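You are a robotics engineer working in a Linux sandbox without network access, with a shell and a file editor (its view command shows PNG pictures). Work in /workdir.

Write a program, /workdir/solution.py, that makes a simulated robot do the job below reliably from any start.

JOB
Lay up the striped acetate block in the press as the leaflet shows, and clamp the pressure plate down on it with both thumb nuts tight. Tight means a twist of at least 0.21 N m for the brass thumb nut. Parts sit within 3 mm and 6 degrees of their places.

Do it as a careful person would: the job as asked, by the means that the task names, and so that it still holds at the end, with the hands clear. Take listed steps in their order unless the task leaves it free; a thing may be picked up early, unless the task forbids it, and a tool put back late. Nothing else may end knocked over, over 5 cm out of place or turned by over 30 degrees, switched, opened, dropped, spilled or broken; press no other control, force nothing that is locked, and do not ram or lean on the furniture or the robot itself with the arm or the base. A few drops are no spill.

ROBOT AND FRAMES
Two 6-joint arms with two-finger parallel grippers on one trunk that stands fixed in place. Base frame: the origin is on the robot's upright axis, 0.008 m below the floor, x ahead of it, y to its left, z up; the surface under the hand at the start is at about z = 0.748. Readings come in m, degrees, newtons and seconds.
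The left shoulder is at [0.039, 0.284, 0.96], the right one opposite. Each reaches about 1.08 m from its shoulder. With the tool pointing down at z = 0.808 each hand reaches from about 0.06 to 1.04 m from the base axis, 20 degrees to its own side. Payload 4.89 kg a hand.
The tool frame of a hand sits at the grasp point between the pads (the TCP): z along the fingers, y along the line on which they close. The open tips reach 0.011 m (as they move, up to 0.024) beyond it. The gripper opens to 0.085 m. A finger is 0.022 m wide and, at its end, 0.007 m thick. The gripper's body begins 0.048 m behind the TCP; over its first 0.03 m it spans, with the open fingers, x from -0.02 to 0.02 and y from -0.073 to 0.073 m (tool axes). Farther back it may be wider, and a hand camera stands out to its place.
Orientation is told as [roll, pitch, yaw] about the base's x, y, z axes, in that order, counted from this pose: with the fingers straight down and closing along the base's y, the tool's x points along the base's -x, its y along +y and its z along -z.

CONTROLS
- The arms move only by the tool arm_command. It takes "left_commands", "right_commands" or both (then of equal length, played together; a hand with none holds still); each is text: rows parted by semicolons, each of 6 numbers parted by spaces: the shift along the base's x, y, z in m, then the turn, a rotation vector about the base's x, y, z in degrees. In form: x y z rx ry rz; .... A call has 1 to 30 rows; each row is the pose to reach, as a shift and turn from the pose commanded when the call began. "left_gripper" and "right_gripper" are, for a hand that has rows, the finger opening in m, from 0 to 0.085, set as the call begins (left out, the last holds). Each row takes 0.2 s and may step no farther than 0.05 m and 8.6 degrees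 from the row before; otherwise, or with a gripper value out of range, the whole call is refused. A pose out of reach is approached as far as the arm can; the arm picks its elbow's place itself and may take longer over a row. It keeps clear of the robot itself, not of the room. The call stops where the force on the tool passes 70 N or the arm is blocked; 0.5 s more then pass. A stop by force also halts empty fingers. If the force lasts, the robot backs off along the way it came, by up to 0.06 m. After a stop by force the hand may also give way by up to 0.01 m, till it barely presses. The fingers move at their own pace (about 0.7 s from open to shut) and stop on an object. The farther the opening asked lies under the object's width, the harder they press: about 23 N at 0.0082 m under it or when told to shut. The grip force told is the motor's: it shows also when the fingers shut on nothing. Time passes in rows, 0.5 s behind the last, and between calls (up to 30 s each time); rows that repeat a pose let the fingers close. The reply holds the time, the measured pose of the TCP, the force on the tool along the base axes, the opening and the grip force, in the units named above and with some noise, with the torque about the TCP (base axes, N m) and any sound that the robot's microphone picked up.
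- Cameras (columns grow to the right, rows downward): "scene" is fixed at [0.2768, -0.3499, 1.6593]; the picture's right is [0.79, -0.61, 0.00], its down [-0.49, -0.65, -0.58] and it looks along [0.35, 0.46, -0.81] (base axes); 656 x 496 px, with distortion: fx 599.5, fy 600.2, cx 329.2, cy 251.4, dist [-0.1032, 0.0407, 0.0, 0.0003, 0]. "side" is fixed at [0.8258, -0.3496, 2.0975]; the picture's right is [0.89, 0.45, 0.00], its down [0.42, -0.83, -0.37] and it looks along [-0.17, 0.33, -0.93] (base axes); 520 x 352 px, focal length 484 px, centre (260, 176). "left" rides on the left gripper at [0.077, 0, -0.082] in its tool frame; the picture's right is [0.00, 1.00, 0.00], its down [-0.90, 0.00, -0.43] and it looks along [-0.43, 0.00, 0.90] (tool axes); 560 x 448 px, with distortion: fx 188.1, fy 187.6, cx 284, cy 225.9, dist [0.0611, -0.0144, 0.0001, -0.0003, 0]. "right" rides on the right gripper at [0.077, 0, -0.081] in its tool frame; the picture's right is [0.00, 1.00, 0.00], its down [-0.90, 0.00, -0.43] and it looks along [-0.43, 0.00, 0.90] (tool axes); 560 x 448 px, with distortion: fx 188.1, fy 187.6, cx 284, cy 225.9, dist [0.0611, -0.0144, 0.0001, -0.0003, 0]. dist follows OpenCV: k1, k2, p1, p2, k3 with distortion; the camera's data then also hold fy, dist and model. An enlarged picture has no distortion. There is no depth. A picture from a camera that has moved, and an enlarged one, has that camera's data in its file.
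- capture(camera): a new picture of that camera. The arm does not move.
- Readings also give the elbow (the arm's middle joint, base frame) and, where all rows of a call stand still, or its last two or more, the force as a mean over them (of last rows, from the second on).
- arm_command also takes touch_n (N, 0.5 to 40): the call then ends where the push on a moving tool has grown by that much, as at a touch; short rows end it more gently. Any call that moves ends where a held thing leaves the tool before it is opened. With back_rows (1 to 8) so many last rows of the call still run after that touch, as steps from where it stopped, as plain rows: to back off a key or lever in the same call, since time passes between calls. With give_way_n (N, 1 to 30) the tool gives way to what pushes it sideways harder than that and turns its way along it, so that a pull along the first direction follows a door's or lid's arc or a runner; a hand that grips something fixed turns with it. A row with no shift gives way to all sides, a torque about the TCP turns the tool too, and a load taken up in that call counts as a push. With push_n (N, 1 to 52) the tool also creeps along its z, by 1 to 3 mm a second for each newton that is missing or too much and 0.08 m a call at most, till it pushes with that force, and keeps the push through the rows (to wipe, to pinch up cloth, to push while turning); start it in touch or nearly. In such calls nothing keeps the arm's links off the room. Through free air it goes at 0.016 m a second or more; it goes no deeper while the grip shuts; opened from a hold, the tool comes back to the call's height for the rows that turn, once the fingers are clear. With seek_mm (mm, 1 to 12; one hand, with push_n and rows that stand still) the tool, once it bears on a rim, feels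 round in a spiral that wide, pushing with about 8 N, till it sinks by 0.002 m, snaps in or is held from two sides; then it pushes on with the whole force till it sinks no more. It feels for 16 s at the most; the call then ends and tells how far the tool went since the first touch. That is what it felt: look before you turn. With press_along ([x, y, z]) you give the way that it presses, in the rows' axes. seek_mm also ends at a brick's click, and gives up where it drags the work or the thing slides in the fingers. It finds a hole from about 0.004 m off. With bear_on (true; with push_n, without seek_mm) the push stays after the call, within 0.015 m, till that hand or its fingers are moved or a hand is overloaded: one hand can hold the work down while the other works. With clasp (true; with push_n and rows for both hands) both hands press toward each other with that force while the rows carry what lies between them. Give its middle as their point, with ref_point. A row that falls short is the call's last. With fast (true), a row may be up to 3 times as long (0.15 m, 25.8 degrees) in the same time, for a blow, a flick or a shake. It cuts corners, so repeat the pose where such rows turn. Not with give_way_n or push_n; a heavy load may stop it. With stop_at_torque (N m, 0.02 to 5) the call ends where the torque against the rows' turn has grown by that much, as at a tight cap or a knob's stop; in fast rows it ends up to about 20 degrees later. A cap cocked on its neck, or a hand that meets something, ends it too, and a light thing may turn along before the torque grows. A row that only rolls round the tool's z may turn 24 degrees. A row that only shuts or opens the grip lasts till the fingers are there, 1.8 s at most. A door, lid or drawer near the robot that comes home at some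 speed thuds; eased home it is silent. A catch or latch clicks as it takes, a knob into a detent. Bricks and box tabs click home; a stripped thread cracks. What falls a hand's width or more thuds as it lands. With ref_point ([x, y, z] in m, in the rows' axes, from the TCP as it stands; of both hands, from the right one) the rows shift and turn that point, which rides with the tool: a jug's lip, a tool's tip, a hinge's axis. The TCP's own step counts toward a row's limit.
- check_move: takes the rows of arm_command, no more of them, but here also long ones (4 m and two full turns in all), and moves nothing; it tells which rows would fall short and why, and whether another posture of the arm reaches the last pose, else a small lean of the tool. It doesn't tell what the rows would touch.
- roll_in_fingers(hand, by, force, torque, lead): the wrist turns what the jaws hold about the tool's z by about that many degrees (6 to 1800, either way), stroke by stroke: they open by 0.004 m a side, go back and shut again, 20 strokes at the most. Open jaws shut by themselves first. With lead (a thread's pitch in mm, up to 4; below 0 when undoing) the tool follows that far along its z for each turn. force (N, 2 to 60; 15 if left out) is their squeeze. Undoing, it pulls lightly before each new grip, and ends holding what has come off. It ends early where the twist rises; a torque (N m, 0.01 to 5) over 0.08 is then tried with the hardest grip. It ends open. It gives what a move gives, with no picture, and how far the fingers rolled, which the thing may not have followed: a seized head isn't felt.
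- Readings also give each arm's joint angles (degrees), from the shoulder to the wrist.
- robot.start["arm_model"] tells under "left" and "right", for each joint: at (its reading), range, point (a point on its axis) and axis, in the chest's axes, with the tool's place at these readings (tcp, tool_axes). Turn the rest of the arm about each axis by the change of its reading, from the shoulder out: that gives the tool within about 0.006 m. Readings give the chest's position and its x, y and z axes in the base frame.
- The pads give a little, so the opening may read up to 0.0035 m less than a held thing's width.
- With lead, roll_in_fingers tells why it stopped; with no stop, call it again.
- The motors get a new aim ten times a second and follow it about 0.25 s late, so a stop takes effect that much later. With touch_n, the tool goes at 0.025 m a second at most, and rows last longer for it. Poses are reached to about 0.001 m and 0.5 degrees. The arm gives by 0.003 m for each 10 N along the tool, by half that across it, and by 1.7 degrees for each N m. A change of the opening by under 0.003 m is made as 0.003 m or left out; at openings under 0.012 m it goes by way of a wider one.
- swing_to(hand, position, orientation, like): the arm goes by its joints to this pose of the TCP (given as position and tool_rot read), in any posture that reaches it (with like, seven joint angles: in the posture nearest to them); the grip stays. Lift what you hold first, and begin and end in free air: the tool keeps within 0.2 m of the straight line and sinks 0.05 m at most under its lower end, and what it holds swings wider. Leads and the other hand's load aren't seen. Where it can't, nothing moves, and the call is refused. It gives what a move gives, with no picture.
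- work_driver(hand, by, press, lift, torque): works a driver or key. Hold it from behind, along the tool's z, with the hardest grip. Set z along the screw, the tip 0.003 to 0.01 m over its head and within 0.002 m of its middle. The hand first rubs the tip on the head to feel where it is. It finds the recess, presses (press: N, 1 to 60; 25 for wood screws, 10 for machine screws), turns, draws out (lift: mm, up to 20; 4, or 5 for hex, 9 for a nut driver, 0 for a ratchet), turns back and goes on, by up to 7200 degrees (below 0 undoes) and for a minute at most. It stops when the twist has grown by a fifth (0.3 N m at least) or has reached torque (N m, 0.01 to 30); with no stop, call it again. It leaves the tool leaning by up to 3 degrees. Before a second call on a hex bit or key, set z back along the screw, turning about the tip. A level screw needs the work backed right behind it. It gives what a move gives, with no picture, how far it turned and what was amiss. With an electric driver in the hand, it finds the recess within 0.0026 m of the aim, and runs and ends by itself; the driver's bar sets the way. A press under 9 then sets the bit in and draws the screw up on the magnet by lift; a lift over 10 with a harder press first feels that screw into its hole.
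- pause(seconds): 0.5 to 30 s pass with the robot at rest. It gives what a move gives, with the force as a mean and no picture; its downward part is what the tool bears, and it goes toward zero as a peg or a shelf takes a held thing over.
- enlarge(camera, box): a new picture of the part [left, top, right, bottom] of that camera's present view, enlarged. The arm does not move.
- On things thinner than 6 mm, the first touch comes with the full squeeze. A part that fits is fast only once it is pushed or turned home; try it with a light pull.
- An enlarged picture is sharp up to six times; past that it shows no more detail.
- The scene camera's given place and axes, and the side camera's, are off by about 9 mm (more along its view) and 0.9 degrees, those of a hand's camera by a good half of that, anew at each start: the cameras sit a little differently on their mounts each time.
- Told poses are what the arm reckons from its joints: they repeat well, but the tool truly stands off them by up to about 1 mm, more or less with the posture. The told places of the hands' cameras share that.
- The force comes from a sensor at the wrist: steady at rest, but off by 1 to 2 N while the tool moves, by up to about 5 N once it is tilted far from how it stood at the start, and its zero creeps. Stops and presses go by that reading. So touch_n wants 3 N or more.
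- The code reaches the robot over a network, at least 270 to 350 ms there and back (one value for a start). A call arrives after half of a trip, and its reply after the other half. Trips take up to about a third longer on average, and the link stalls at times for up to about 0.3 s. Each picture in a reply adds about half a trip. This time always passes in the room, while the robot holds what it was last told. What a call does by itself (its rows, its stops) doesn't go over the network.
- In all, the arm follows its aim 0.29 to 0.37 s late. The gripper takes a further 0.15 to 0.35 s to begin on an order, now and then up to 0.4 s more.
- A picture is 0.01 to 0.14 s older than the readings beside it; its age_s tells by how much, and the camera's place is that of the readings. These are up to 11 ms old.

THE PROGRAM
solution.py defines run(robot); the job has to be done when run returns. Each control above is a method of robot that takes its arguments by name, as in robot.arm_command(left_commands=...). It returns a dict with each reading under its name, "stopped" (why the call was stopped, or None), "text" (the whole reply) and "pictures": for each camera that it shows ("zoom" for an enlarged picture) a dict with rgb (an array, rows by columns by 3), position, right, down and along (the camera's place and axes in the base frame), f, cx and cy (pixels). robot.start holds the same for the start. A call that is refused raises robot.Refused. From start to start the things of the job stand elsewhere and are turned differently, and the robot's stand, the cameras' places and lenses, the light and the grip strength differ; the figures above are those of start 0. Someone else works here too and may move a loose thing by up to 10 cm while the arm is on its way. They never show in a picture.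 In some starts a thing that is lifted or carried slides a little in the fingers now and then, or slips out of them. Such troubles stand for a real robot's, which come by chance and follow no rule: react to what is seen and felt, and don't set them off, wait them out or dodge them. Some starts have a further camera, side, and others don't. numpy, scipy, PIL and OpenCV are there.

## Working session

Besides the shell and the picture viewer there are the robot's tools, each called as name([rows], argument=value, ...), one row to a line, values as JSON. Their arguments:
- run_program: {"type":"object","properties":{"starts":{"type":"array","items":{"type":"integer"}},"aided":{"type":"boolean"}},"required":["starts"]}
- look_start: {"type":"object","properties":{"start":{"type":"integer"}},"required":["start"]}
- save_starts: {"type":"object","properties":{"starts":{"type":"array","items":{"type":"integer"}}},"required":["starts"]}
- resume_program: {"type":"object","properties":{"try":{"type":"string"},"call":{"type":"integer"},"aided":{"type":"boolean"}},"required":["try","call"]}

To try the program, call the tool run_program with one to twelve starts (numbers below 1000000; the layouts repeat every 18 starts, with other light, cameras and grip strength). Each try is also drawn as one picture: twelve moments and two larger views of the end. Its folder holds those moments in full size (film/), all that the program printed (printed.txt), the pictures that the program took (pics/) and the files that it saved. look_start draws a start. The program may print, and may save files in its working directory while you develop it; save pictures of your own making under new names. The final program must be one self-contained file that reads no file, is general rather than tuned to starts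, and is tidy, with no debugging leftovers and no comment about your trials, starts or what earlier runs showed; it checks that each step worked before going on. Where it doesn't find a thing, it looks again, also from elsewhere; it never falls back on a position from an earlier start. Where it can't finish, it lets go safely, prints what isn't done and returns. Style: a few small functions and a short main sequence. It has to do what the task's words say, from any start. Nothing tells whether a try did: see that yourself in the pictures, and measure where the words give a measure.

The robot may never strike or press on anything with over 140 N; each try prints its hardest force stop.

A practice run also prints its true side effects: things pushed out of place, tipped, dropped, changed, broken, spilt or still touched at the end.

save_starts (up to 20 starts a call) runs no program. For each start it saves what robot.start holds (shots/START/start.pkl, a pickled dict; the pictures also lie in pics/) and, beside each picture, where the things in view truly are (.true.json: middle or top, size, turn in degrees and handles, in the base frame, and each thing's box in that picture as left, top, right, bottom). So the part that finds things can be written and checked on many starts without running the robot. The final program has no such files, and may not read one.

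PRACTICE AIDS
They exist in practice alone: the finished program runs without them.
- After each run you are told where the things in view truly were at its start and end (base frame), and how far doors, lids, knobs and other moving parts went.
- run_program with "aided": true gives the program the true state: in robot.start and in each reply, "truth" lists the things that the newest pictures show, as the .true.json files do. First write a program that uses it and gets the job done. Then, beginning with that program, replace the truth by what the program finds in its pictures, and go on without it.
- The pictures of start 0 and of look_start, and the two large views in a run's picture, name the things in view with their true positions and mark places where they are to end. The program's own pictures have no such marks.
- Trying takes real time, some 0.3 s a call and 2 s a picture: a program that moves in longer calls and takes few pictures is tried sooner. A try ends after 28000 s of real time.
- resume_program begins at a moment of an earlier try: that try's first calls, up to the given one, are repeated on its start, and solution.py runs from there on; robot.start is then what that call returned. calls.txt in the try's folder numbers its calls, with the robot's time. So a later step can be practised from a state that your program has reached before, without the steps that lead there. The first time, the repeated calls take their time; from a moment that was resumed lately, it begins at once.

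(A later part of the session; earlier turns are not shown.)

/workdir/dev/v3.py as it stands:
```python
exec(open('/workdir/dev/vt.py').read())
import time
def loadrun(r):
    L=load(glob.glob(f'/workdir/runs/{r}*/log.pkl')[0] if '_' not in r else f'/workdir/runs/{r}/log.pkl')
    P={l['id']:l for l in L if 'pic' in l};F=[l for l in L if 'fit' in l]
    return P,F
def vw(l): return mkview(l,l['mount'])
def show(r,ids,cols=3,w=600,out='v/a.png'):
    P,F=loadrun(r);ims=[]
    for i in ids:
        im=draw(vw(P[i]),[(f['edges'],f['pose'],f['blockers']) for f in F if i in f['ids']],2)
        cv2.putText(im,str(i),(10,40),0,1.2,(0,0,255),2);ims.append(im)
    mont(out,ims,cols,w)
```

```bash
cd /workdir && cat dev/t_first.py; tail -40 solution.py
```

```text
exec(open('/workdir/dev/v3.py').read())
from multiprocessing import Pool
import re,resource
def one(r):
    P,F=loadrun(r);L=open(f'runs/{r}/out.txt').read()
    n=int(re.search(r'survey #(\d+)',L)[1]);m=int(re.search(r'bring #(\d+)',L)[1])
    V=[vw(p) for p in P.values() if p['n']>n][:6];s=pickle.load(open(f'runs/{r}/state{m}.pkl','rb'))
    job=Job.__new__(Job);vars(job).update(s['st']);job.done,job.todo,job.missed=[],parts_list(),[]
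    it=iter((V[:3],V[3:]));job.scan=lambda c,r:Scan(next(it),np.r_[c[:2],job.table])
    job.survey([job.press[:3,3]+(15,260*k,0) for k in(1,-1)],strewn=False)
    return r[4:]+' '+' '.join('-' if not p.seen else f"{p.seen.score*100:.0f}"+'L'*int(p.seen.size[2]!=p.size[2])+'!'*all(norm(x[0][:3,3]-p.seen.pose[:3,3])>4 for q,x in zip(job.todo,s['seen']) if x and q.name==p.name) for p in job.todo)+f' {resource.getrusage(0).ru_maxrss>>10}MB'
with Pool(2) as P: print('\n'.join(P.map(one,[f[5:-8] for f in sorted(glob.glob('runs/02[04]_*/log.pkl')+glob.glob('runs/017_start4*/log.pkl'))])))
        p,q=f0(views,edges,start,spread,blockers);who=sys._getframe(1).f_code.co_name
        if who in('inspect','refit_press','refit_hold','find_press') and (abs(spread[3])<1e-3 or q>.7) or sys._getframe(3).f_code.co_name=='which_way_up':
            e=''
            if S['truth']:
                c=p[:3,3]+13*Z*(len(edges)==len(press_edges()));t=min(S['truth'],key=lambda t:norm(np.array(t['centre'])*1000-c))
                e=t['name'][:5],(c-np.array(t['centre'])*1000)@p[:3,:3],t['tilt']
            print(f'   fit {who} pic{views[0].id} q={q:.2f}',_six(np.linalg.inv(start)@p),*e)
            with open('log.pkl','ab') as f: pickle.dump(dict(fit=who,ids=[v.id for v in views],edges=edges.astype('f'),start=start,spread=spread,blockers=[tuple(b[:2]) for b in blockers],pose=p,q=q),f)
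        return p,q
    return R()
def restore(robot,path):
    robot.start['pictures']={h:robot.capture(camera=h)['pictures'][h] for h in('left','right')}
    d=pickle.load(open(path,'rb')) if isinstance(path,str) else pickle.loads(path);job=Job(robot);vars(job).update(d['st'])
    for p,s in zip(job.todo,d['seen']): p.seen=s and Sighting(*s)
    for i,p in enumerate(job.todo):
        p.arm=job.arms[(d['parms'][i] if 'parms' in d else d['arm'])=='right']
        if 'places' in d: p.place=d['places'][i]
    job.done,job.todo=job.todo[:d['n']],job.todo[d['n']:]
    for a,m in zip(job.arms,d['mounts']):
        a.mount=m
        if a.name==d['arm']: job.arm=a
    return job
def run(robot):
    t=time.time()
    try: _run(instrument(robot))
    except Exception: traceback.print_exc(file=sys.stdout)
    print('END real',round(time.time()-t))
def _run(robot):
    job=restore(robot,b'\x80\x04\x95\xbc\x1c\x00\x00\x00\x00\x00\x00}\x94(\x8c\x02st\x94}\x94(\x8c\x05press\x94\x8c\x16numpy._core.multiarray\x94\x8c\x0c_reconstruct\x94\x93\x94\x8c\x05numpy\x94\x8c\x07ndarray\x94\x93\x94K\x00\x85\x94C\x01b\x94\x87\x94R\x94(K\x01K\x04K\x04\x86\x94h\x07\x8c\x05dtype\x94\x93\x94\x8c\x02f8\x94\x89\x88\x87\x94R\x94(K\x03\x8c\x01<\x94NNNJ\xff\xff\xff\xffJ\xff\xff\xff\xffK\x00t\x94b\x89C\x80\xd6\xcbt$H\x96\xe8?\xb1+\xb1\xb6,{\xe4?.7t\x87w\x9c5\xbd\xa5\xbb\x1fd\x7fk\x85@\xb3+\xb1\xb6,{\xe4\xbf\xd5\xcbt$H\x96\xe8?\xfe\x08\xb0+\xa7&\x15\xbd\xc4>\xcd\xd4\xf7\xd1Z@\x85\x849O\xe6p*=}\x9a{\xe2\x0e\xe51=\xfd\xff\xff\xff\xff\xff\xef?K\x97\xf2\x07\xc5\xbc\x87@\x00\x00\x00\x00\x00\x00\x00\x00\x00\x00\x00\x00\x00\x00\x00\x00\x00\x00\x00\x00\x00\x00\x00\x00\x00\x00\x00\x00\x00\x00\xf0?\x94t\x94b\x8c\x04spot\x94h\x06h\tK\x00\x85\x94h\x0b\x87\x94R\x94(K\x01K\x03\x85\x94h\x13\x89C\x18\xd0\xce\xbb\rt{{@\x00\x00\x00\x00\x00\x80Q@\xa0\xccE\xbc\xd4R\x87@\x94t\x94b\x8c\x04clue\x94h\x06h\tK\x00\x85\x94h\x0b\x87\x94R\x94(K\x01K\x04K\x04\x86\x94h\x13\x89C\x80\x84{\xf1`\xf1K\xca?&\n\xe8\xcc\x80\xb8\xee?p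;\x05,DV\xc8?\x9a\x99\x99\x99\x99\x01v@\x98\x94-vq\xb9\xe4\xbfl\xb0D\x8fc\xdb\xd1?2\x1a\x98[U\xb0\xe6\xbf\x9a\x99\x99\x99\x99\x19@@\x7fm\x84\r\xb7z\xe7\xbf\xa0u\xb08Q\x11\x97?\xda^\xb0N\xec\xba\xe5?\x99\x99\x99\x99\x99\x91\x8a@\x00\x00\x00\x00\x00\x00\x00\x00\x00\x00\x00\x00\x00\x00\x00\x00\x00\x00\x00\x00\x00\x00\x00\x00\x00\x00\x00\x00\x00\x00\xf0?\x94t\x94b\x8c\x05table\x94h\x04\x8c\x06scalar\x94\x93\x94h\x13C\x08\xa0\xccE\xbc\xd4R\x87@\x94\x86\x94R\x94u\x8c\x01n\x94K\x10\x8c\x04seen\x94]\x94((h\x06h\tK\x00\x85\x94h\x0b\x87\x94R\x94(K\x01K\x04K\x04\x86\x94h\x13\x89C\x80\x14?$T\x8e|\xe8?\x9bf\xc0\x95\xe7\x99\xe4?\xa1\xa0u,\xb9@K=E\xaf\xa3\x8f\xa5*\x87@\x9bf\xc0\x95\xe7\x99\xe4\xbf\x14?$T\x8e|\xe8?\xe0L\x9d0\x98\xeaA\xbd\x19p\x08GUcM@r3\x90\xaa\xb41P\xbd6\xe0\xb1L\xbc\xae\x1e\xbd\x00\x00\x00\x00\x00\x00\xf0?\xe9\xee\x1d\x9b=\x0c\x88@\x00\x00\x00\x00\x00\x00\x00\x00\x00\x00\x00\x00\x00\x00\x00\x00\x00\x00\x00\x00\x00\x00\x00\x00\x00\x00\x00\x00\x00\x00\xf0?\x94t\x94bh\x06h\tK\x00\x85\x94h\x0b\x87\x94R\x94(K\x01K\x03\x85\x94h\x13\x89C\x18\x00\x00\x00\x00\x00\x00,@\x00\x00\x00\x00\x00\x00I@\x00\x00\x00\x00\x00\x002@\x94t\x94b\x8c\x03bar\x94K\x01K\x14G?\xc7\n=p\xa3\xd7\nG?\xcc(\xf5\xc2\x8f\\)\x87\x94t\x94(h\x06h\tK\x00\x85\x94h\x0b\x87\x94R\x94(K\x01K\x04K\x04\x86\x94h\x13\x89C\x80\xeabK\xae\xb0\x93\xe8?|\xc0\xc2\xc7H~\xe4?\xefZ\xa89\xdc\x95J=\xe3]Q\x1d\x07\xed\x86@|\xc0\xc2\xc7H~\xe4\xbf\xebbK\xae\xb0\x93\xe8?)\x0ea\xbd-\xb9A\xbdU\x0fr\xef\xf6}P@b\x90\xb0i\xc6\xc4O\xbd\xf1\x1e4\xd9*O\x1b\xbd\xff\xff\xff\xff\xff\xff\xef?\x15\x1c\x89\xd1\x84\x06\x88@\x00\x00\x00\x00\x00\x00\x00\x00\x00\x00\x00\x00\x00\x00\x00\x00\x00\x00\x00\x00\x00\x00\x00\x00\x00\x00\x00\x00\x00\x00\xf0?\x94t\x94bh\x06h\tK\x00\x85\x94h\x0b\x87\x94R\x94(K\x01K\x03\x85\x94h\x13\x89C\x18\x00\x00\x00\x00\x00\x00$@\x00\x00\x00\x00\x00\x00I@\x00\x00\x00\x00\x00\x002@\x94t\x94b\x8c\x03bar\x94K\x01K2G?\xc0\xa3\xd7\n=p\xa4G?\xee\xb8Q\xeb\x85\x1e\xb8\x87\x94t\x94(h\x06h\tK\x00\x85\x94h\x0b\x87\x94R\x94(K\x01K\x04K\x04\x86\x94h\x13\x89C\x80\xe64\x8d"\x92\x96\xe8?\xcb\xbe\xf8\xe1\xd3z\xe4?,\x90\x11i\xc0\x91J=\xd1\xac\x10\x1d\xad\x9f\x86@\xcc\xbe\xf8\xe1\xd3z\xe4\xbf\xe74\x8d"\x92\x96\xe8?\x18t\x89\xdegGB\xbd?\x16_\x11\xcewR@\x88\x84\xb3\x84\x8f\x0eP\xbd\x8f\x86\xb7$\x1e\xac\x17\xbd\xfe\xff\xff\xff\xff\xff\xef?[\xd2O\x03\xa4\x07\x88@\x00\x00\x00\x00\x00\x00\x00\x00\x00\x00\x00\x00\x00\x00\x00\x00\x00\x00\x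00\x00\x00\x00\x00\x00\x00\x00\x00\x00\x00\x00\xf0?\x94t\x94bh\x06h\tK\x00\x85\x94h\x0b\x87\x94R\x94(K\x01K\x03\x85\x94h\x13\x89C\x18\x00\x00\x00\x00\x00\x00,@\x00\x00\x00\x00\x00\x00I@\x00\x00\x00\x00\x00\x002@\x94t\x94b\x8c\x03bar\x94K\x01K\x16G?\xe5\xc2\x8f\\(\xf5\xc3G?\xddp\xa3\xd7\n=q\x87\x94t\x94(h\x06h\tK\x00\x85\x94h\x0b\x87\x94R\x94(K\x01K\x04K\x04\x86\x94h\x13\x89C\x80\xa3*\x80QJ\x94\xe8?+\xbf\xb2\x81\x90}\xe4?\x86\xbcr\x8b\xa7\x91H=\xbd\\\x8b\x14\xc9P\x86@,\xbf\xb2\x81\x90}\xe4\xbf\xa4*\x80QJ\x94\xe8?\xa3\x14\xd8\x83\x03\xb6A\xbd\x88B\x90\x02\xac\x85T@\xa9\x18\xdc\x89Y6N\xbd\x19M\xf9[\xd8\x06\x11\xbd\xfe\xff\xff\xff\xff\xff\xef?t\x1dWd\x83\x07\x88@\x00\x00\x00\x00\x00\x00\x00\x00\x00\x00\x00\x00\x00\x00\x00\x00\x00\x00\x00\x00\x00\x00\x00\x00\x00\x00\x00\x00\x00\x00\xf0?\x94t\x94bh\x06h\tK\x00\x85\x94h\x0b\x87\x94R\x94(K\x01K\x03\x85\x94h\x13\x89C\x18\x00\x00\x00\x00\x00\x00(@\x00\x00\x00\x00\x00\x00I@\x00\x00\x00\x00\x00\x002@\x94t\x94b\x8c\x03bar\x94K\x01K\x1cG?\xe8Q\xeb\x85\x1e\xb8RG?\xed\xc2\x8f\\(\xf5\xc3\x87\x94t\x94(h\x06h\tK\x00\x85\x94h\x0b\x87\x94R\x94(K\x01K\x04K\x04\x86\x94h\x13\x89C\x80p\x00/7\x7f\x95\xe8?\xe1\xa5F\xe2\x1d|\xe4?\xe1E\x0e\x8bA\xfe<=\xc5\xbd1\xcc\x00\x0b\x86@\xe2\xa5F\xe2\x1d|\xe4\xbfq\x00/7\x7f\x95\xe8?\x02\xd58\xa0\xc2l6\xbd\xe4\xd74\xf86bV@@$\x00*\x8cPB\xbd\xf7x\xde\xf9{P\xf5\xbc\xfd\xff\xff\xff\xff\xff\xef?\xf3h\xf9\x8c\x89\x04\x88@\x00\x00\x00\x00\x00\x00\x00\x00\x00\x00\x00\x00\x00\x00\x00\x00\x00\x00\x00\x00\x00\x00\x00\x00\x00\x00\x00\x00\x00\x00\xf0?\x94t\x94bh\x06h\tK\x00\x85\x94h\x0b\x87\x94R\x94(K\x01K\x03\x85\x94h\x13\x89C\x18\x00\x00\x00\x00\x00\x00&@\x00\x00\x00\x00\x00\x00I@\x00\x00\x00\x00\x00\x002@\x94t\x94b\x8c\x03bar\x94K\x01K\xb2G?\xe6ffffffG?\xe4z\xe1G\xae\x14{\x87\x94t\x94(h\x06h\tK\x00\x85\x94h\x0b\x87\x94R\x94(K\x01K\x04K\x04\x86\x94h\x13\x89C\x80&[\xb3\x17\x88\x95\xe8?\x1b\xf4\xfe:\x13|\xe4?\xb8\xe5\xbdo\x04\xf8(=\xf7\xa2|\x99\xc2\xc4\x85@\x1c\xf4\xfe:\x13|\xe4\xbf&[\xb3\x17\x88\x95\xe8?\x7fa\xb7\x8bSu(\xbd\xc2\x8e\xb2?h?X@ovl\xf3lk1\xbd\xddN\xce\x11\xb1s\xf6<\xfd\xff\xff\xff\xff\xff\xef?\xfe\x14b\x08e\x03\x88@\x00\x00\x00\x00\x00\x00\x00\x00\x00\x00\x00\x00\x00\x00\x00\x00\x00\x00\x00\x00\x00\x00\x00\x00\x00\x00\x00\x00\x00\x00\xf0?\x94t\x94bh\x06h\tK\x00\x85\x94h\x0b\x87\x94R\x94(K\x01K\x03\x85\x94h\x13\x89C\x18\x00\x00\x00\x00\x00\x00(@\x00\x00\x00\x00\x00\x00I@\x00\x00\x00\x00\x00\x002@\x94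t\x94b\x8c\x03bar\x94K\x01K\x00G?\xe8\xf5\xc2\x8f\\(\xf6G?\xea\xe1G\xae\x14z\xe1\x87\x94t\x94(h\x06h\tK\x00\x85\x94h\x0b\x87\x94R\x94(K\x01K\x04K\x04\x86\x94h\x13\x89C\x80\x9c\xa8W\xd6\xb4\x96\xe8?W\x03\xc27\xaaz\xe4?2@\xa4\x89]\x1b"\xbd\x0b\xb5\xebv\x0bq\x85@X\x03\xc27\xaaz\xe4\xbf\x9c\xa8W\xd6\xb4\x96\xe8? \xcbyjp\x94\xef\xbc\xc20qd\xd0tZ@\x7f\x8bv\xfc\xdeL\x19=\xb0\x0b\xcc\t\x885\x1a=\xfd\xff\xff\xff\xff\xff\xef?D\xbd?\xcc8\x00\x88@\x00\x00\x00\x00\x00\x00\x00\x00\x00\x00\x00\x00\x00\x00\x00\x00\x00\x00\x00\x00\x00\x00\x00\x00\x00\x00\x00\x00\x00\x00\xf0?\x94t\x94bh\x06h\tK\x00\x85\x94h\x0b\x87\x94R\x94(K\x01K\x03\x85\x94h\x13\x89C\x18\x00\x00\x00\x00\x00\x000@\x00\x00\x00\x00\x00\x00I@\x00\x00\x00\x00\x00\x002@\x94t\x94b\x8c\x03bar\x94K\x01K8G?\xe2\xe1G\xae\x14z\xe1G?\xee\x14z\xe1G\xae\x14\x87\x94t\x94(h\x06h\tK\x00\x85\x94h\x0b\x87\x94R\x94(K\x01K\x04K\x04\x86\x94h\x13\x89C\x809;\xe3w\xca}\xe8?\xa8\xbe\x84\xbbo\x98\xe4?Td\x1d\xd3\xa9>7\xbd\x87\xbc\x9a\xc4I\x17\x85@\xa9\xbe\x84\xbbo\x98\xe4\xbf9;\xe3w\xca}\xe8?`\xf2\x002\x8c#1=W\xb9\x80\xe5\xcf\xb2\\@3\x0fH\x89;\xd2<=c\x1a\x1f\'\xc8}\xfd<\xfd\xff\xff\xff\xff\xff\xef?\xfeS\xae\x8d\xa7\xff\x87@\x00\x00\x00\x00\x00\x00\x00\x00\x00\x00\x00\x00\x00\x00\x00\x00\x00\x00\x00\x00\x00\x00\x00\x00\x00\x00\x00\x00\x00\x00\xf0?\x94t\x94bh\x06h\tK\x00\x85\x94h\x0b\x87\x94R\x94(K\x01K\x03\x85\x94h\x13\x89C\x18\x00\x00\x00\x00\x00\x00(@\x00\x00\x00\x00\x00\x00I@\x00\x00\x00\x00\x00\x002@\x94t\x94b\x8c\x03bar\x94K\x01h\x87t\x94(h\x06h\tK\x00\x85\x94h\x0b\x87\x94R\x94(K\x01K\x04K\x04\x86\x94h\x13\x89C\x80}\xc36(\xb2z\xe8?m\x8b\xff[\x1d\x9c\xe4?\xce\xf5w\xe7\n\x0fB\xbd\xc8\xef\x99\xa8x\xd0\x84@o\x8b\xff[\x1d\x9c\xe4\xbf}\xc36(\xb2z\xe8?\x8d2\x7f\xd2E\xb8<=f\xaebriv^@\xd6\xf7K:*\x10G=\xa9\x81+\x19\xea\xaa\xf4<\xfd\xff\xff\xff\xff\xff\xef?\xd4\xddBe\xa5\x01\x88@\x00\x00\x00\x00\x00\x00\x00\x00\x00\x00\x00\x00\x00\x00\x00\x00\x00\x00\x00\x00\x00\x00\x00\x00\x00\x00\x00\x00\x00\x00\xf0?\x94t\x94bh\x06h\tK\x00\x85\x94h\x0b\x87\x94R\x94(K\x01K\x03\x85\x94h\x13\x89C\x18\x00\x00\x00\x00\x00\x00&@\x00\x00\x00\x00\x00\x00I@\x00\x00\x00\x00\x00\x002@\x94t\x94b\x8c\x03bar\x94K\x01hxt\x94(h\x06h\tK\x00\x85\x94h\x0b\x87\x94R\x94(K\x01K\x04K\x04\x86\x94h\x13\x89C\x80XL)\xd1\x11\x91\xe8?\xb0\xc5\x88\xeal\x81\xe4?\x10W\xc3\xeb\xca\x1dB\xbd\xdaM\t\xae\x84\x8c\x84@\xb2\xc5\x88\xeal\x81\xe4\xbfWL)\xd1\x11\x91\xe8?Q\x01\xea\xae\xf3\x9e2=Z\x15\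x06\x9b\x971`@\xe1o\xda\x80\xcd\xdfC=",\xc3\x97O\xd8!=\xfd\xff\xff\xff\xff\xff\xef?\x8ec\x84\x8b\x80\x06\x88@\x00\x00\x00\x00\x00\x00\x00\x00\x00\x00\x00\x00\x00\x00\x00\x00\x00\x00\x00\x00\x00\x00\x00\x00\x00\x00\x00\x00\x00\x00\xf0?\x94t\x94bh\x06h\tK\x00\x85\x94h\x0b\x87\x94R\x94(K\x01K\x03\x85\x94h\x13\x89C\x18\x00\x00\x00\x00\x00\x00(@\x00\x00\x00\x00\x00\x00I@\x00\x00\x00\x00\x00\x002@\x94t\x94b\x8c\x03bar\x94K\x01hit\x94(h\x06h\tK\x00\x85\x94h\x0b\x87\x94R\x94(K\x01K\x04K\x04\x86\x94h\x13\x89C\x80\x15\xcb\x0e}\x9a\x94\xe8?\xe9aFU0}\xe4?\xec/\xb4iu\xa1@\xbd/,\xea\xa3\xfd<\x84@\xecaFU0}\xe4\xbf\x13\xcb\x0e}\x9a\x94\xe8?\x19\x80\xf8\xd0\xc3C =\xa2~\xe1\x97\xeb:a@\xccv\xe7\x04\xa4\xc1>=m\xec\xcc\x00\x8a\x19.=\xfd\xff\xff\xff\xff\xff\xef?U=\x02\x063\x08\x88@\x00\x00\x00\x00\x00\x00\x00\x00\x00\x00\x00\x00\x00\x00\x00\x00\x00\x00\x00\x00\x00\x00\x00\x00\x00\x00\x00\x00\x00\x00\xf0?\x94t\x94bh\x06h\tK\x00\x85\x94h\x0b\x87\x94R\x94(K\x01K\x03\x85\x94h\x13\x89C\x18\x00\x00\x00\x00\x00\x00,@\x00\x00\x00\x00\x00\x00I@\x00\x00\x00\x00\x00\x002@\x94t\x94b\x8c\x03bar\x94K\x01hZt\x94(h\x06h\tK\x00\x85\x94h\x0b\x87\x94R\x94(K\x01K\x04K\x04\x86\x94h\x13\x89C\x80\x08X\x17\x83.\x80\xe8?=\xb1\xb5\x93\x97\x95\xe4?\n\xf3\xbe\xd2\x0c\x178\xbdD\xf2<\x10J\xf0\x83@?\xb1\xb5\x93\x97\x95\xe4\xbf\x07X\x17\x83.\x80\xe8?\x8a\x0f\xc5\xe1\rx\x00=\x18?\xef\xd4\xf87b@\xa7-5\x8b\xc9\xc43=\x1e\x08\x8eB\n\xd7+=\xfd\xff\xff\xff\xff\xff\xef?--_\x8a#\t\x88@\x00\x00\x00\x00\x00\x00\x00\x00\x00\x00\x00\x00\x00\x00\x00\x00\x00\x00\x00\x00\x00\x00\x00\x00\x00\x00\x00\x00\x00\x00\xf0?\x94t\x94bh\x06h\tK\x00\x85\x94h\x0b\x87\x94R\x94(K\x01K\x03\x85\x94h\x13\x89C\x18\x00\x00\x00\x00\x00\x00$@\x00\x00\x00\x00\x00\x00I@\x00\x00\x00\x00\x00\x002@\x94t\x94b\x8c\x03bar\x94K\x01hKt\x94(h\x06h\tK\x00\x85\x94h\x0b\x87\x94R\x94(K\x01K\x04K\x04\x86\x94h\x13\x89C\x80N3\x01\x12\'{\xe8?\xad\xa2\xd1{\x92\x9b\xe4?\t\xf5\x8f\xcc=50\xbdwPbW\xf3\x9f\x83@\xaf\xa2\xd1{\x92\x9b\xe4\xbfM3\x01\x12\'{\xe8?\xa5\xc1I@1\x96\x10\xbd\xa9\xac\xb5:\tGc@\x85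,\xdaw\\u#=\xdc\xfd\x96\xa8b8+=\xfd\xff\xff\xff\xff\xff\xef?\xb0\xf8\x07|\x16\x0b\x88@\x00\x00\x00\x00\x00\x00\x00\x00\x00\x00\x00\x00\x00\x00\x00\x00\x00\x00\x00\x00\x00\x00\x00\x00\x00\x00\x00\x00\x00\x00\xf0?\x94t\x94bh\x06h\tK\x00\x85\x94h\x0b\x87\x94R\x94(K\x01K\x03\x85\x94h\x13\x89C\x18\x00\x00\x00\x00\x00\x00,@\x00\x00\x00\x00\x00\x00I@\x00\x00\x00\x00\x00\x002@\x94t\x94b\x8c\x03bar\x94K\x01h<t\x94(h\x06h\tK\x00\x85\x94h\x0b\x87\x94R\x94(K\x01K\x04K\x04\x86\x94h\x13\x89C\x80\x11\xb7?\x1a\xbe\x8f\xe8?5\x10h\xce\x03\x83\xe4?\x02\x9d\r\xf6\x91m6\xbd\xdcf\x93\x89^k\x85@7\x10h\xce\x03\x83\xe4\xbf\x10\xb7?\x1a\xbe\x8f\xe8?\xd0\xd0F\xea\xa6\r\x04\xbd\xd5V\xf45\xbf\x89Z@_\'u\r07/=\xaa\x87\xa3\x9c\xd8L0=\xfd\xff\xff\xff\xff\xff\xef?\x0bA\xf9\xaboi\x88@\x00\x00\x00\x00\x00\x00\x00\x00\x00\x00\x00\x00\x00\x00\x00\x00\x00\x00\x00\x00\x00\x00\x00\x00\x00\x00\x00\x00\x00\x00\xf0?\x94t\x94bh\x06h\tK\x00\x85\x94h\x0b\x87\x94R\x94(K\x01K\x03\x85\x94h\x13\x89C\x18\x00\x00\x00\x00\x00\x00l@\x00\x00\x00\x00\x00\x00D@\x00\x00\x00\x00\x00\x00 @\x94t\x94b\x8c\x05plate\x94K\x01Nt\x94(h\x06h\tK\x00\x85\x94h\x0b\x87\x94R\x94(K\x01K\x04K\x04\x86\x94h\x13\x89C\x80\xd6\xcbt$H\x96\xe8?\xb1+\xb1\xb6,{\xe4?.7t\x87w\x9c5\xbdv#\xafo,\xd2\x87@\xb3+\xb1\xb6,{\xe4\xbf\xd5\xcbt$H\x96\xe8?\xfe\x08\xb0+\xa7&\x15\xbd\xe6\xa8%\xccy\xa3E@\x85\x849O\xe6p*=}\x9a{\xe2\x0e\xe51=\xfd\xff\xff\xff\xff\xff\xef?\xdeE*\x04j\xcd\x88@\x00\x00\x00\x00\x00\x00\x00\x00\x00\x00\x00\x00\x00\x00\x00\x00\x00\x00\x00\x00\x00\x00\x00\x00\x00\x00\x00\x00\x00\x00\xf0?\x94t\x94bh\x06h\tK\x00\x85\x94h\x0b\x87\x94R\x94(K\x01K\x03\x85\x94h\x13\x89C\x18\x00\x00\x00\x00\x00\x00>@\x00\x00\x00\x00\x00\x00>@\x00\x00\x00\x00\x00\x00.@\x94t\x94b\x8c\x03nut\x94K\x01Nt\x94(h\x06h\tK\x00\x85\x94h\x0b\x87\x94R\x94(K\x01K\x04K\x04\x86\x94h\x13\x89C\x80\xd6\xcbt$H\x96\xe8?\xb1+\xb1\xb6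,{\xe4?.7t\x87w\x9c5\xbd\xa6S\x90X\xd2\x04\x83@\xb3+\xb1\xb6,{\xe4\xbf\xd5\xcbt$H\x96\xe8?\xfe\x08\xb0+\xa7&\x15\xbd^\xd4\xc3a\x19ie@\x85\x849O\xe6p*=}\x9a{\xe2\x0e\xe51=\xfd\xff\xff\xff\xff\xff\xef?g\xabH{\x1c\xcc\x88@\x00\x00\x00\x00\x00\x00\x00\x00\x00\x00\x00\x00\x00\x00\x00\x00\x00\x00\x00\x00\x00\x00\x00\x00\x00\x00\x00\x00\x00\x00\xf0?\x94t\x94bh\x06h\tK\x00\x85\x94h\x0b\x87\x94R\x94(K\x01K\x03\x85\x94h\x13\x89C\x18\x00\x00\x00\x00\x00\x00>@\x00\x00\x00\x00\x00\x00>@\x00\x00\x00\x00\x00\x00.@\x94t\x94b\x8c\x03nut\x94K\x01Nt\x94e\x8c\x03arm\x94\x8c\x04left\x94\x8c\x05parms\x94]\x94(\x8c\x05right\x94j\x17\x01\x00\x00j\x17\x01\x00\x00j\x17\x01\x00\x00j\x17\x01\x00\x00j\x17\x01\x00\x00j\x17\x01\x00\x00j\x1a\x01\x00\x00j\x1a\x01\x00\x00j\x17\x01\x00\x00j\x17\x01\x00\x00j\x1a\x01\x00\x00j\x1a\x01\x00\x00j\x17\x01\x00\x00j\x17\x01\x00\x00j\x17\x01\x00\x00e\x8c\x06places\x94]\x94(h\x06h\tK\x00\x85\x94h\x0b\x87\x94R\x94(K\x01K\x04K\x04\x86\x94h\x13\x89C\x80\x00\x00\x00\x00\x00\x00\xf0?\x00\x00\x00\x00\x00\x00\x00\x00\x00\x00\x00\x00\x00\x00\x00\x00\x00\x00\x00\x00\x00\xc0R@\x00\x00\x00\x00\x00\x00\x00\x00\x00\x00\x00\x00\x00\x00\xf0?\x00\x00\x00\x00\x00\x00\x00\x00\x00\x00\x00\x00\x00\x00\x00\x00\x00\x00\x00\x00\x00\x00\x00\x00\x00\x00\x00\x00\x00\x00\x00\x00\x00\x00\x00\x00\x00\x00\xf0?\x00\x00\x00\x00\x00\x00"@\x00\x00\x00\x00\x00\x00\x00\x00\x00\x00\x00\x00\x00\x00\x00\x00\x00\x00\x00\x00\x00\x00\x00\x00\x00\x00\x00\x00\x00\x00\xf0?\x94t\x94bh\x06h\tK\x00\x85\x94h\x0b\x87\x94R\x94(K\x01K\x04K\x04\x86\x94h\x13\x89C\x80\x00\x00\x00\x00\x00\x00\xf0?\x00\x00\x00\x00\x00\x00\x00\x00\x00\x00\x00\x00\x00\x00\x00\x00\x00\x00\x00\x00\x00\x80O@\x00\x00\x00\x00\x00\x00\x00\x00\x00\x00\x00\x00\x00\x00\xf0?\x00\x00\x00\x00\x00\x00\x00\x00\x00\x00\x00\x00\x00\x00\x00\x00\x00\x00\x00\x00\x00\x00\x00\x00\x00\x00\x00\x00\x00\x00\x00\x00\x00\x00\x00\x00\x00\x00\xf0?\x00\x00\x00\x00\x00\x00"@\x00\x00\x00\x00\x00\x00\x00\x00\x00\x00\x00\x00\x00\x00\x00\x00\x00\x00\x00\x00\x00\x00\x00\x00\x00\x00\x00\x00\x00\x00\xf0?\x94t\x94bh\x06h\tK\x00\x85\x94h\x0b\x87\x94R\x94(K\x01K\x04K\x04\x86\x94h\x13\x89C\x80\x00\x00\x00\x00\x00\x00\xf0?\x00\x00\x00\x00\x00\x00\x00\x00\x00\x00\x00\x00\x00\x00\x00\x00\x00\x00\x00\x00\x00\x80I@\x00\x00\x00\x00\x00\x00\x00\x00\x00\x00\x00\x00\x00\x00\xf0?\x00\x00\x00\x00\x00\x00\x00\x00\x00\x00\x00\x00\x00\x00\x00\x00\x00\x00\x00\x00\x00\x00\x00\x00\x00\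x00\x00\x00\x00\x00\x00\x00\x00\x00\x00\x00\x00\x00\xf0?\x00\x00\x00\x00\x00\x00"@\x00\x00\x00\x00\x00\x00\x00\x00\x00\x00\x00\x00\x00\x00\x00\x00\x00\x00\x00\x00\x00\x00\x00\x00\x00\x00\x00\x00\x00\x00\xf0?\x94t\x94bh\x06h\tK\x00\x85\x94h\x0b\x87\x94R\x94(K\x01K\x04K\x04\x86\x94h\x13\x89C\x80\x00\x00\x00\x00\x00\x00\xf0?\x00\x00\x00\x00\x00\x00\x00\x00\x00\x00\x00\x00\x00\x00\x00\x00\x00\x00\x00\x00\x00\x00C@\x00\x00\x00\x00\x00\x00\x00\x00\x00\x00\x00\x00\x00\x00\xf0?\x00\x00\x00\x00\x00\x00\x00\x00\x00\x00\x00\x00\x00\x00\x00\x00\x00\x00\x00\x00\x00\x00\x00\x00\x00\x00\x00\x00\x00\x00\x00\x00\x00\x00\x00\x00\x00\x00\xf0?\x00\x00\x00\x00\x00\x00"@\x00\x00\x00\x00\x00\x00\x00\x00\x00\x00\x00\x00\x00\x00\x00\x00\x00\x00\x00\x00\x00\x00\x00\x00\x00\x00\x00\x00\x00\x00\xf0?\x94t\x94bh\x06h\tK\x00\x85\x94h\x0b\x87\x94R\x94(K\x01K\x04K\x04\x86\x94h\x13\x89C\x80\x00\x00\x00\x00\x00\x00\xf0?\x00\x00\x00\x00\x00\x00\x00\x00\x00\x00\x00\x00\x00\x00\x00\x00\x00\x00\x00\x00\x00\x80:@\x00\x00\x00\x00\x00\x00\x00\x00\x00\x00\x00\x00\x00\x00\xf0?\x00\x00\x00\x00\x00\x00\x00\x00\x00\x00\x00\x00\x00\x00\x00\x00\x00\x00\x00\x00\x00\x00\x00\x00\x00\x00\x00\x00\x00\x00\x00\x00\x00\x00\x00\x00\x00\x00\xf0?\x00\x00\x00\x00\x00\x00"@\x00\x00\x00\x00\x00\x00\x00\x00\x00\x00\x00\x00\x00\x00\x00\x00\x00\x00\x00\x00\x00\x00\x00\x00\x00\x00\x00\x00\x00\x00\xf0?\x94t\x94bh\x06h\tK\x00\x85\x94h\x0b\x87\x94R\x94(K\x01K\x04K\x04\x86\x94h\x13\x89C\x80\x00\x00\x00\x00\x00\x00\xf0?\x00\x00\x00\x00\x00\x00\x00\x00\x00\x00\x00\x00\x00\x00\x00\x00\x00\x00\x00\x00\x00\x00.@\x00\x00\x00\x00\x00\x00\x00\x00\x00\x00\x00\x00\x00\x00\xf0?\x00\x00\x00\x00\x00\x00\x00\x00\x00\x00\x00\x00\x00\x00\x00\x00\x00\x00\x00\x00\x00\x00\x00\x00\x00\x00\x00\x00\x00\x00\x00\x00\x00\x00\x00\x00\x00\x00\xf0?\x00\x00\x00\x00\x00\x00"@\x00\x00\x00\x00\x00\x00\x00\x00\x00\x00\x00\x00\x00\x00\x00\x00\x00\x00\x00\x00\x00\x00\x00\x00\x00\x00\x00\x00\x00\x00\xf0?\x94t\x94bh\x06h\tK\x00\x85\x94h\x0b\x87\x94R\x94(K\x01K\x04K\x04\x86\x94h\x13\x89C\x80\x00\x00\x00\x00\x00\x00\xf0?\x00\x00\x00\x00\x00\x00\x00\x00\x00\x00\x00\x00\x00\x00\x00\x00\x00\x00\x00\x00\x00\x00\xf0?\x00\x00\x00\x00\x00\x00\x00\x00\x00\x00\x00\x00\x00\x00\xf0?\x00\x00\x00\x00\x00\x00\x00\x00\x00\x00\x00\x00\x00\x00\x00\x00\x00\x00\x00\x00\x00\x00\x00\x00\x00\x00\x00\x00\x00\x00\x00\x00\x00\x00\x00\x00\x00\x00\xf0?\x00\x00\x00\x00\x00\x00"@\x00\x00\x00\x0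0\x00\x00\x00\x00\x00\x00\x00\x00\x00\x00\x00\x00\x00\x00\x00\x00\x00\x00\x00\x00\x00\x00\x00\x00\x00\x00\xf0?\x94t\x94bh\x06h\tK\x00\x85\x94h\x0b\x87\x94R\x94(K\x01K\x04K\x04\x86\x94h\x13\x89C\x80\x00\x00\x00\x00\x00\x00\xf0?\x00\x00\x00\x00\x00\x00\x00\x00\x00\x00\x00\x00\x00\x00\x00\x00\x00\x00\x00\x00\x00\x00*\xc0\x00\x00\x00\x00\x00\x00\x00\x00\x00\x00\x00\x00\x00\x00\xf0?\x00\x00\x00\x00\x00\x00\x00\x00\x00\x00\x00\x00\x00\x00\x00\x00\x00\x00\x00\x00\x00\x00\x00\x00\x00\x00\x00\x00\x00\x00\x00\x00\x00\x00\x00\x00\x00\x00\xf0?\x00\x00\x00\x00\x00\x00"@\x00\x00\x00\x00\x00\x00\x00\x00\x00\x00\x00\x00\x00\x00\x00\x00\x00\x00\x00\x00\x00\x00\x00\x00\x00\x00\x00\x00\x00\x00\xf0?\x94t\x94bh\x06h\tK\x00\x85\x94h\x0b\x87\x94R\x94(K\x01K\x04K\x04\x86\x94h\x13\x89C\x80\x00\x00\x00\x00\x00\x00\xf0?\x00\x00\x00\x00\x00\x00\x00\x00\x00\x00\x00\x00\x00\x00\x00\x00\x00\x00\x00\x00\x00\x808\xc0\x00\x00\x00\x00\x00\x00\x00\x00\x00\x00\x00\x00\x00\x00\xf0?\x00\x00\x00\x00\x00\x00\x00\x00\x00\x00\x00\x00\x00\x00\x00\x00\x00\x00\x00\x00\x00\x00\x00\x00\x00\x00\x00\x00\x00\x00\x00\x00\x00\x00\x00\x00\x00\x00\xf0?\x00\x00\x00\x00\x00\x00"@\x00\x00\x00\x00\x00\x00\x00\x00\x00\x00\x00\x00\x00\x00\x00\x00\x00\x00\x00\x00\x00\x00\x00\x00\x00\x00\x00\x00\x00\x00\xf0?\x94t\x94bh\x06h\tK\x00\x85\x94h\x0b\x87\x94R\x94(K\x01K\x04K\x04\x86\x94h\x13\x89C\x80\x00\x00\x00\x00\x00\x00\xf0?\x00\x00\x00\x00\x00\x00\x00\x00\x00\x00\x00\x00\x00\x00\x00\x00\x00\x00\x00\x00\x00\x00B\xc0\x00\x00\x00\x00\x00\x00\x00\x00\x00\x00\x00\x00\x00\x00\xf0?\x00\x00\x00\x00\x00\x00\x00\x00\x00\x00\x00\x00\x00\x00\x00\x00\x00\x00\x00\x00\x00\x00\x00\x00\x00\x00\x00\x00\x00\x00\x00\x00\x00\x00\x00\x00\x00\x00\xf0?\x00\x00\x00\x00\x00\x00"@\x00\x00\x00\x00\x00\x00\x00\x00\x00\x00\x00\x00\x00\x00\x00\x00\x00\x00\x00\x00\x00\x00\x00\x00\x00\x00\x00\x00\x00\x00\xf0?\x94t\x94bh\x06h\tK\x00\x85\x94h\x0b\x87\x94R\x94(K\x01K\x04K\x04\x86\x94h\x13\x89C\x80\x00\x00\x00\x00\x00\x00\xf0?\x00\x00\x00\x00\x00\x00\x00\x00\x00\x00\x00\x00\x00\x00\x00\x00\x00\x00\x00\x00\x00\x80H\xc0\x00\x00\x00\x00\x00\x00\x00\x00\x00\x00\x00\x00\x00\x00\xf0?\x00\x00\x00\x00\x00\x00\x00\x00\x00\x00\x00\x00\x00\x00\x00\x00\x00\x00\x00\x00\x00\x00\x00\x00\x00\x00\x00\x00\x00\x00\x00\x00\x00\x00\x00\x00\x00\x00\xf0?\x00\x00\x00\x00\x00\x00"@\x00\x00\x00\x00\x00\x00\x00\x00\x00\x00\x00\x00\x00\x00\x00\x00\x00\x00\x00\x00\x00\x00\x00\x00\x00\x0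0\x00\x00\x00\x00\xf0?\x94t\x94bh\x06h\tK\x00\x85\x94h\x0b\x87\x94R\x94(K\x01K\x04K\x04\x86\x94h\x13\x89C\x80\x00\x00\x00\x00\x00\x00\xf0?\x00\x00\x00\x00\x00\x00\x00\x00\x00\x00\x00\x00\x00\x00\x00\x00\x00\x00\x00\x00\x00\x80N\xc0\x00\x00\x00\x00\x00\x00\x00\x00\x00\x00\x00\x00\x00\x00\xf0?\x00\x00\x00\x00\x00\x00\x00\x00\x00\x00\x00\x00\x00\x00\x00\x00\x00\x00\x00\x00\x00\x00\x00\x00\x00\x00\x00\x00\x00\x00\x00\x00\x00\x00\x00\x00\x00\x00\xf0?\x00\x00\x00\x00\x00\x00"@\x00\x00\x00\x00\x00\x00\x00\x00\x00\x00\x00\x00\x00\x00\x00\x00\x00\x00\x00\x00\x00\x00\x00\x00\x00\x00\x00\x00\x00\x00\xf0?\x94t\x94bh\x06h\tK\x00\x85\x94h\x0b\x87\x94R\x94(K\x01K\x04K\x04\x86\x94h\x13\x89C\x80\x00\x00\x00\x00\x00\x00\xf0?\x00\x00\x00\x00\x00\x00\x00\x00\x00\x00\x00\x00\x00\x00\x00\x00\x00\x00\x00\x00\x00\x80R\xc0\x00\x00\x00\x00\x00\x00\x00\x00\x00\x00\x00\x00\x00\x00\xf0?\x00\x00\x00\x00\x00\x00\x00\x00\x00\x00\x00\x00\x00\x00\x00\x00\x00\x00\x00\x00\x00\x00\x00\x00\x00\x00\x00\x00\x00\x00\x00\x00\x00\x00\x00\x00\x00\x00\xf0?\x00\x00\x00\x00\x00\x00"@\x00\x00\x00\x00\x00\x00\x00\x00\x00\x00\x00\x00\x00\x00\x00\x00\x00\x00\x00\x00\x00\x00\x00\x00\x00\x00\x00\x00\x00\x00\xf0?\x94t\x94bh\x06h\tK\x00\x85\x94h\x0b\x87\x94R\x94(K\x01K\x04K\x04\x86\x94h\x13\x89C\x80\x00\x00\x00\x00\x00\x00\xf0?\x00\x00\x00\x00\x00\x00\x00\x00\x00\x00\x00\x00\x00\x00\x00\x00\x00\x00\x00\x00\x00\x00\x00\x00\x00\x00\x00\x00\x00\x00\x00\x00\x00\x00\x00\x00\x00\x00\xf0?\x00\x00\x00\x00\x00\x00\x00\x00\x00\x00\x00\x00\x00\x00\x00\x00\x00\x00\x00\x00\x00\x00\x00\x00\x00\x00\x00\x00\x00\x00\x00\x00\x00\x00\x00\x00\x00\x00\xf0?\x00\x00\x00\x00\x00\x006@\x00\x00\x00\x00\x00\x00\x00\x00\x00\x00\x00\x00\x00\x00\x00\x00\x00\x00\x00\x00\x00\x00\x00\x00\x00\x00\x00\x00\x00\x00\xf0?\x94t\x94bh\x06h\tK\x00\x85\x94h\x0b\x87\x94R\x94(K\x01K\x04K\x04\x86\x94h\x13\x89C\x80\x00\x00\x00\x00\x00\x00\xf0?\x00\x00\x00\x00\x00\x00\x00\x00\x00\x00\x00\x00\x00\x00\x00\x00\x00\x00\x00\x00\x00\x00Y@\x00\x00\x00\x00\x00\x00\x00\x00\x00\x00\x00\x00\x00\x00\xf0?\x00\x00\x00\x00\x00\x00\x00\x00\x00\x00\x00\x00\x00\x00\x00\x00\x00\x00\x00\x00\x00\x00\x00\x00\x00\x00\x00\x00\x00\x00\x00\x00\x00\x00\x00\x00\x00\x00\xf0?\xa3\xe6z\xc3O\nA@\x00\x00\x00\x00\x00\x00\x00\x00\x00\x00\x00\x00\x00\x00\x00\x00\x00\x00\x00\x00\x00\x00\x00\x00\x00\x00\x00\x00\x00\x00\xf0?\x94t\x94bh\x06h\tK\x00\x85\x94h\x0b\x87\x94R\x94(K\x01K\x04K\x04\x86\x94h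\x13\x89C\x80\x00\x00\x00\x00\x00\x00\xf0?\x00\x00\x00\x00\x00\x00\x00\x00\x00\x00\x00\x00\x00\x00\x00\x00\x00\x00\x00\x00\x00\x00Y\xc0\x00\x00\x00\x00\x00\x00\x00\x00\x00\x00\x00\x00\x00\x00\xf0?\x00\x00\x00\x00\x00\x00\x00\x00\x00\x00\x00\x00\x00\x00\x00\x00\x00\x00\x00\x00\x00\x00\x00\x00\x00\x00\x00\x00\x00\x00\x00\x00\x00\x00\x00\x00\x00\x00\xf0?\\Da5w\xf5@@\x00\x00\x00\x00\x00\x00\x00\x00\x00\x00\x00\x00\x00\x00\x00\x00\x00\x00\x00\x00\x00\x00\x00\x00\x00\x00\x00\x00\x00\x00\xf0?\x94t\x94be\x8c\x06mounts\x94]\x94(h\x06h\tK\x00\x85\x94h\x0b\x87\x94R\x94(K\x01K\x04K\x04\x86\x94h\x13\x89C\x80\xe0\xd6[8\xc2\xff\xef?KO\x1d$I\xa7i?\xdfr!ZN\xb4|\xbf\x80\xb7ao(6\x01\xc0\x14;P\x01\xf4\x9fi\xbfa\x96\xb1w\xf5\xff\xef?\xc3\x97\x84\xa2\xcb\xb4@?\x00\xd6\xfa\x98\x07C\x05@\xd8\xf2\x1dz\xf1\xb5|?\x1e\xf6\x90C\x91\xf9?\xbf\t\xb7\r;\xcc\xff\xef?\x00xU2\x19\xd3!\xc0\x00\x00\x00\x00\x00\x00\x00\x00\x00\x00\x00\x00\x00\x00\x00\x00\x00\x00\x00\x00\x00\x00\x00\x00\x00\x00\x00\x00\x00\x00\xf0?\x94t\x94bh\x06h\tK\x00\x85\x94h\x0b\x87\x94R\x94(K\x01K\x04K\x04\x86\x94h\x13\x89C\x80)\xcb\xe2\xba\xf9\xff\xef?\xa2\xd4E\xb7G\xc7W\xbf\xb0\xa1\xcc\x96F\x1f`?\x80\x16\x1f\x95\x98w\x01@\x125\x17Q&\xc4W?\xc8xG\xa4\xfd\xff\xef?r\x12 )\xab\xf18?\x80\x80=\x0fCa\x11@\x00 ?\xf7m `\xbf&&\x85\x0f\xc1\xc18\xbf2\xe1i\xc9\xfb\xff\xef?\x00TW\xd0\xf87\x10\xc0\x00\x00\x00\x00\x00\x00\x00\x00\x00\x00\x00\x00\x00\x00\x00\x00\x00\x00\x00\x00\x00\x00\x00\x00\x00\x00\x00\x00\x00\x00\xf0?\x94t\x94beu.')
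    def yaw(arm):
        r=robot.capture(camera=arm.name);return [round(t['yaw']) for t in r['truth'] if 'nut' in t['name']]
    def th(k,gap,F,step,y0=20):
        nut=job.done[-2+k];arm=job.meet_nut(nut,y0,gap,7.5);zero=arm.torque;arm.bear_down(F);o=f'{arm.push:.0f}N g{arm.gap:.0f}'
        for y in (y0-20,y0-40):
            arm.twist(y,step);o+=f' {100*(arm.torque-zero):.0f}'
        o+=f' g{arm.gap:.0f} {arm.push:.0f}N';arm.let_up();return o
    for gap,F,step in ((15,25,4),(17.5,25,4),(15,28,4),(17.5,28,4),(12,31,4),(15,31,2),(19,25,4),(17,31,4)):
        job.arm.grip(40)
        print('RES',gap,F,step,'|',' | '.join(th(k%2,gap,F,step) for k in range(6)),yaw(job.arm))
    
```

```bash
cd /workdir && cp -r src src_bak_040 && cat dev/ed.py && awk 'length>120{print FILENAME":"FNR": "length}' src/*.py; ls shots | tr '\n' ' '; ls shots/0 shots/0/pics; ls data2 | tr '\n' ' '; cat dev/v2.py
```

```text
def sub(f,*pairs):
    s=open(f).read()
    for a,b in pairs:
        assert s.count(a)==1,(a,s.count(a));s=s.replace(a,b)
    open(f,'w').write(s)
def cut(f,a,b,new):
    s=open(f).read();i=s.index(a);j=s.index(b,i+1) if b else len(s);open(f,'w').write(s[:i]+new+s[j:])
A,B,C,D,E=['/workdir/src/'+n+'.py' for n in 'a_geo b_shapes c_find d_arm e_job'.split()]
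src/a_geo.py:20: 121
src/b_shapes.py:6: 126
src/b_shapes.py:23: 129
src/c_find.py:89: 122
src/c_find.py:96: 125
src/c_find.py:98: 128
src/e_job.py:74: 123
src/e_job.py:214: 123
0 1 10 1000 11 12 13 14 15 16 17 18 19 2 22 27 3 4 5 54321 6 7 8 9 shots/0:
pics
start.pkl

shots/0/pics:
000_left.json
000_left.png
000_left.true.json
000_right.json
000_right.png
000_right.true.json
000_scene.json
000_scene.png
000_scene.true.json
000_side.json
000_side.png
000_side.true.json
36.pkl 37.pkl 38.pkl 39.pkl 40.pkl 42.pkl 43.pkl 45.pkl 46.pkl 48.pkl 49.pkl 51.pkl 53.pkl H.pkl t36.pkl t37.pkl t38.pkl t39.pkl t40.pkl t42.pkl t43.pkl t45.pkl t46.pkl t48.pkl t49.pkl t51.pkl t53.pkl exec(open('/workdir/dev/vt.py').read())
import time
S2=[36,37,38,39,40,42,43,45,46,48,49,51,53]
def load2(s):
    D=load(f'/workdir/data2/{s}.pkl');T=pickle.load(open(f'/workdir/data2/t{s}.pkl','rb'))
    M=pickle.load(open('/workdir/dev/M2.pkl','rb'));V=[mkview(l,M[s,l['hand']]) for l in D]
    scans=[Scan(V[k:k+3],D[k]['centre'],h) for k,h in((2,240),(5,200),(8,200))]
    return scans,T,D
```

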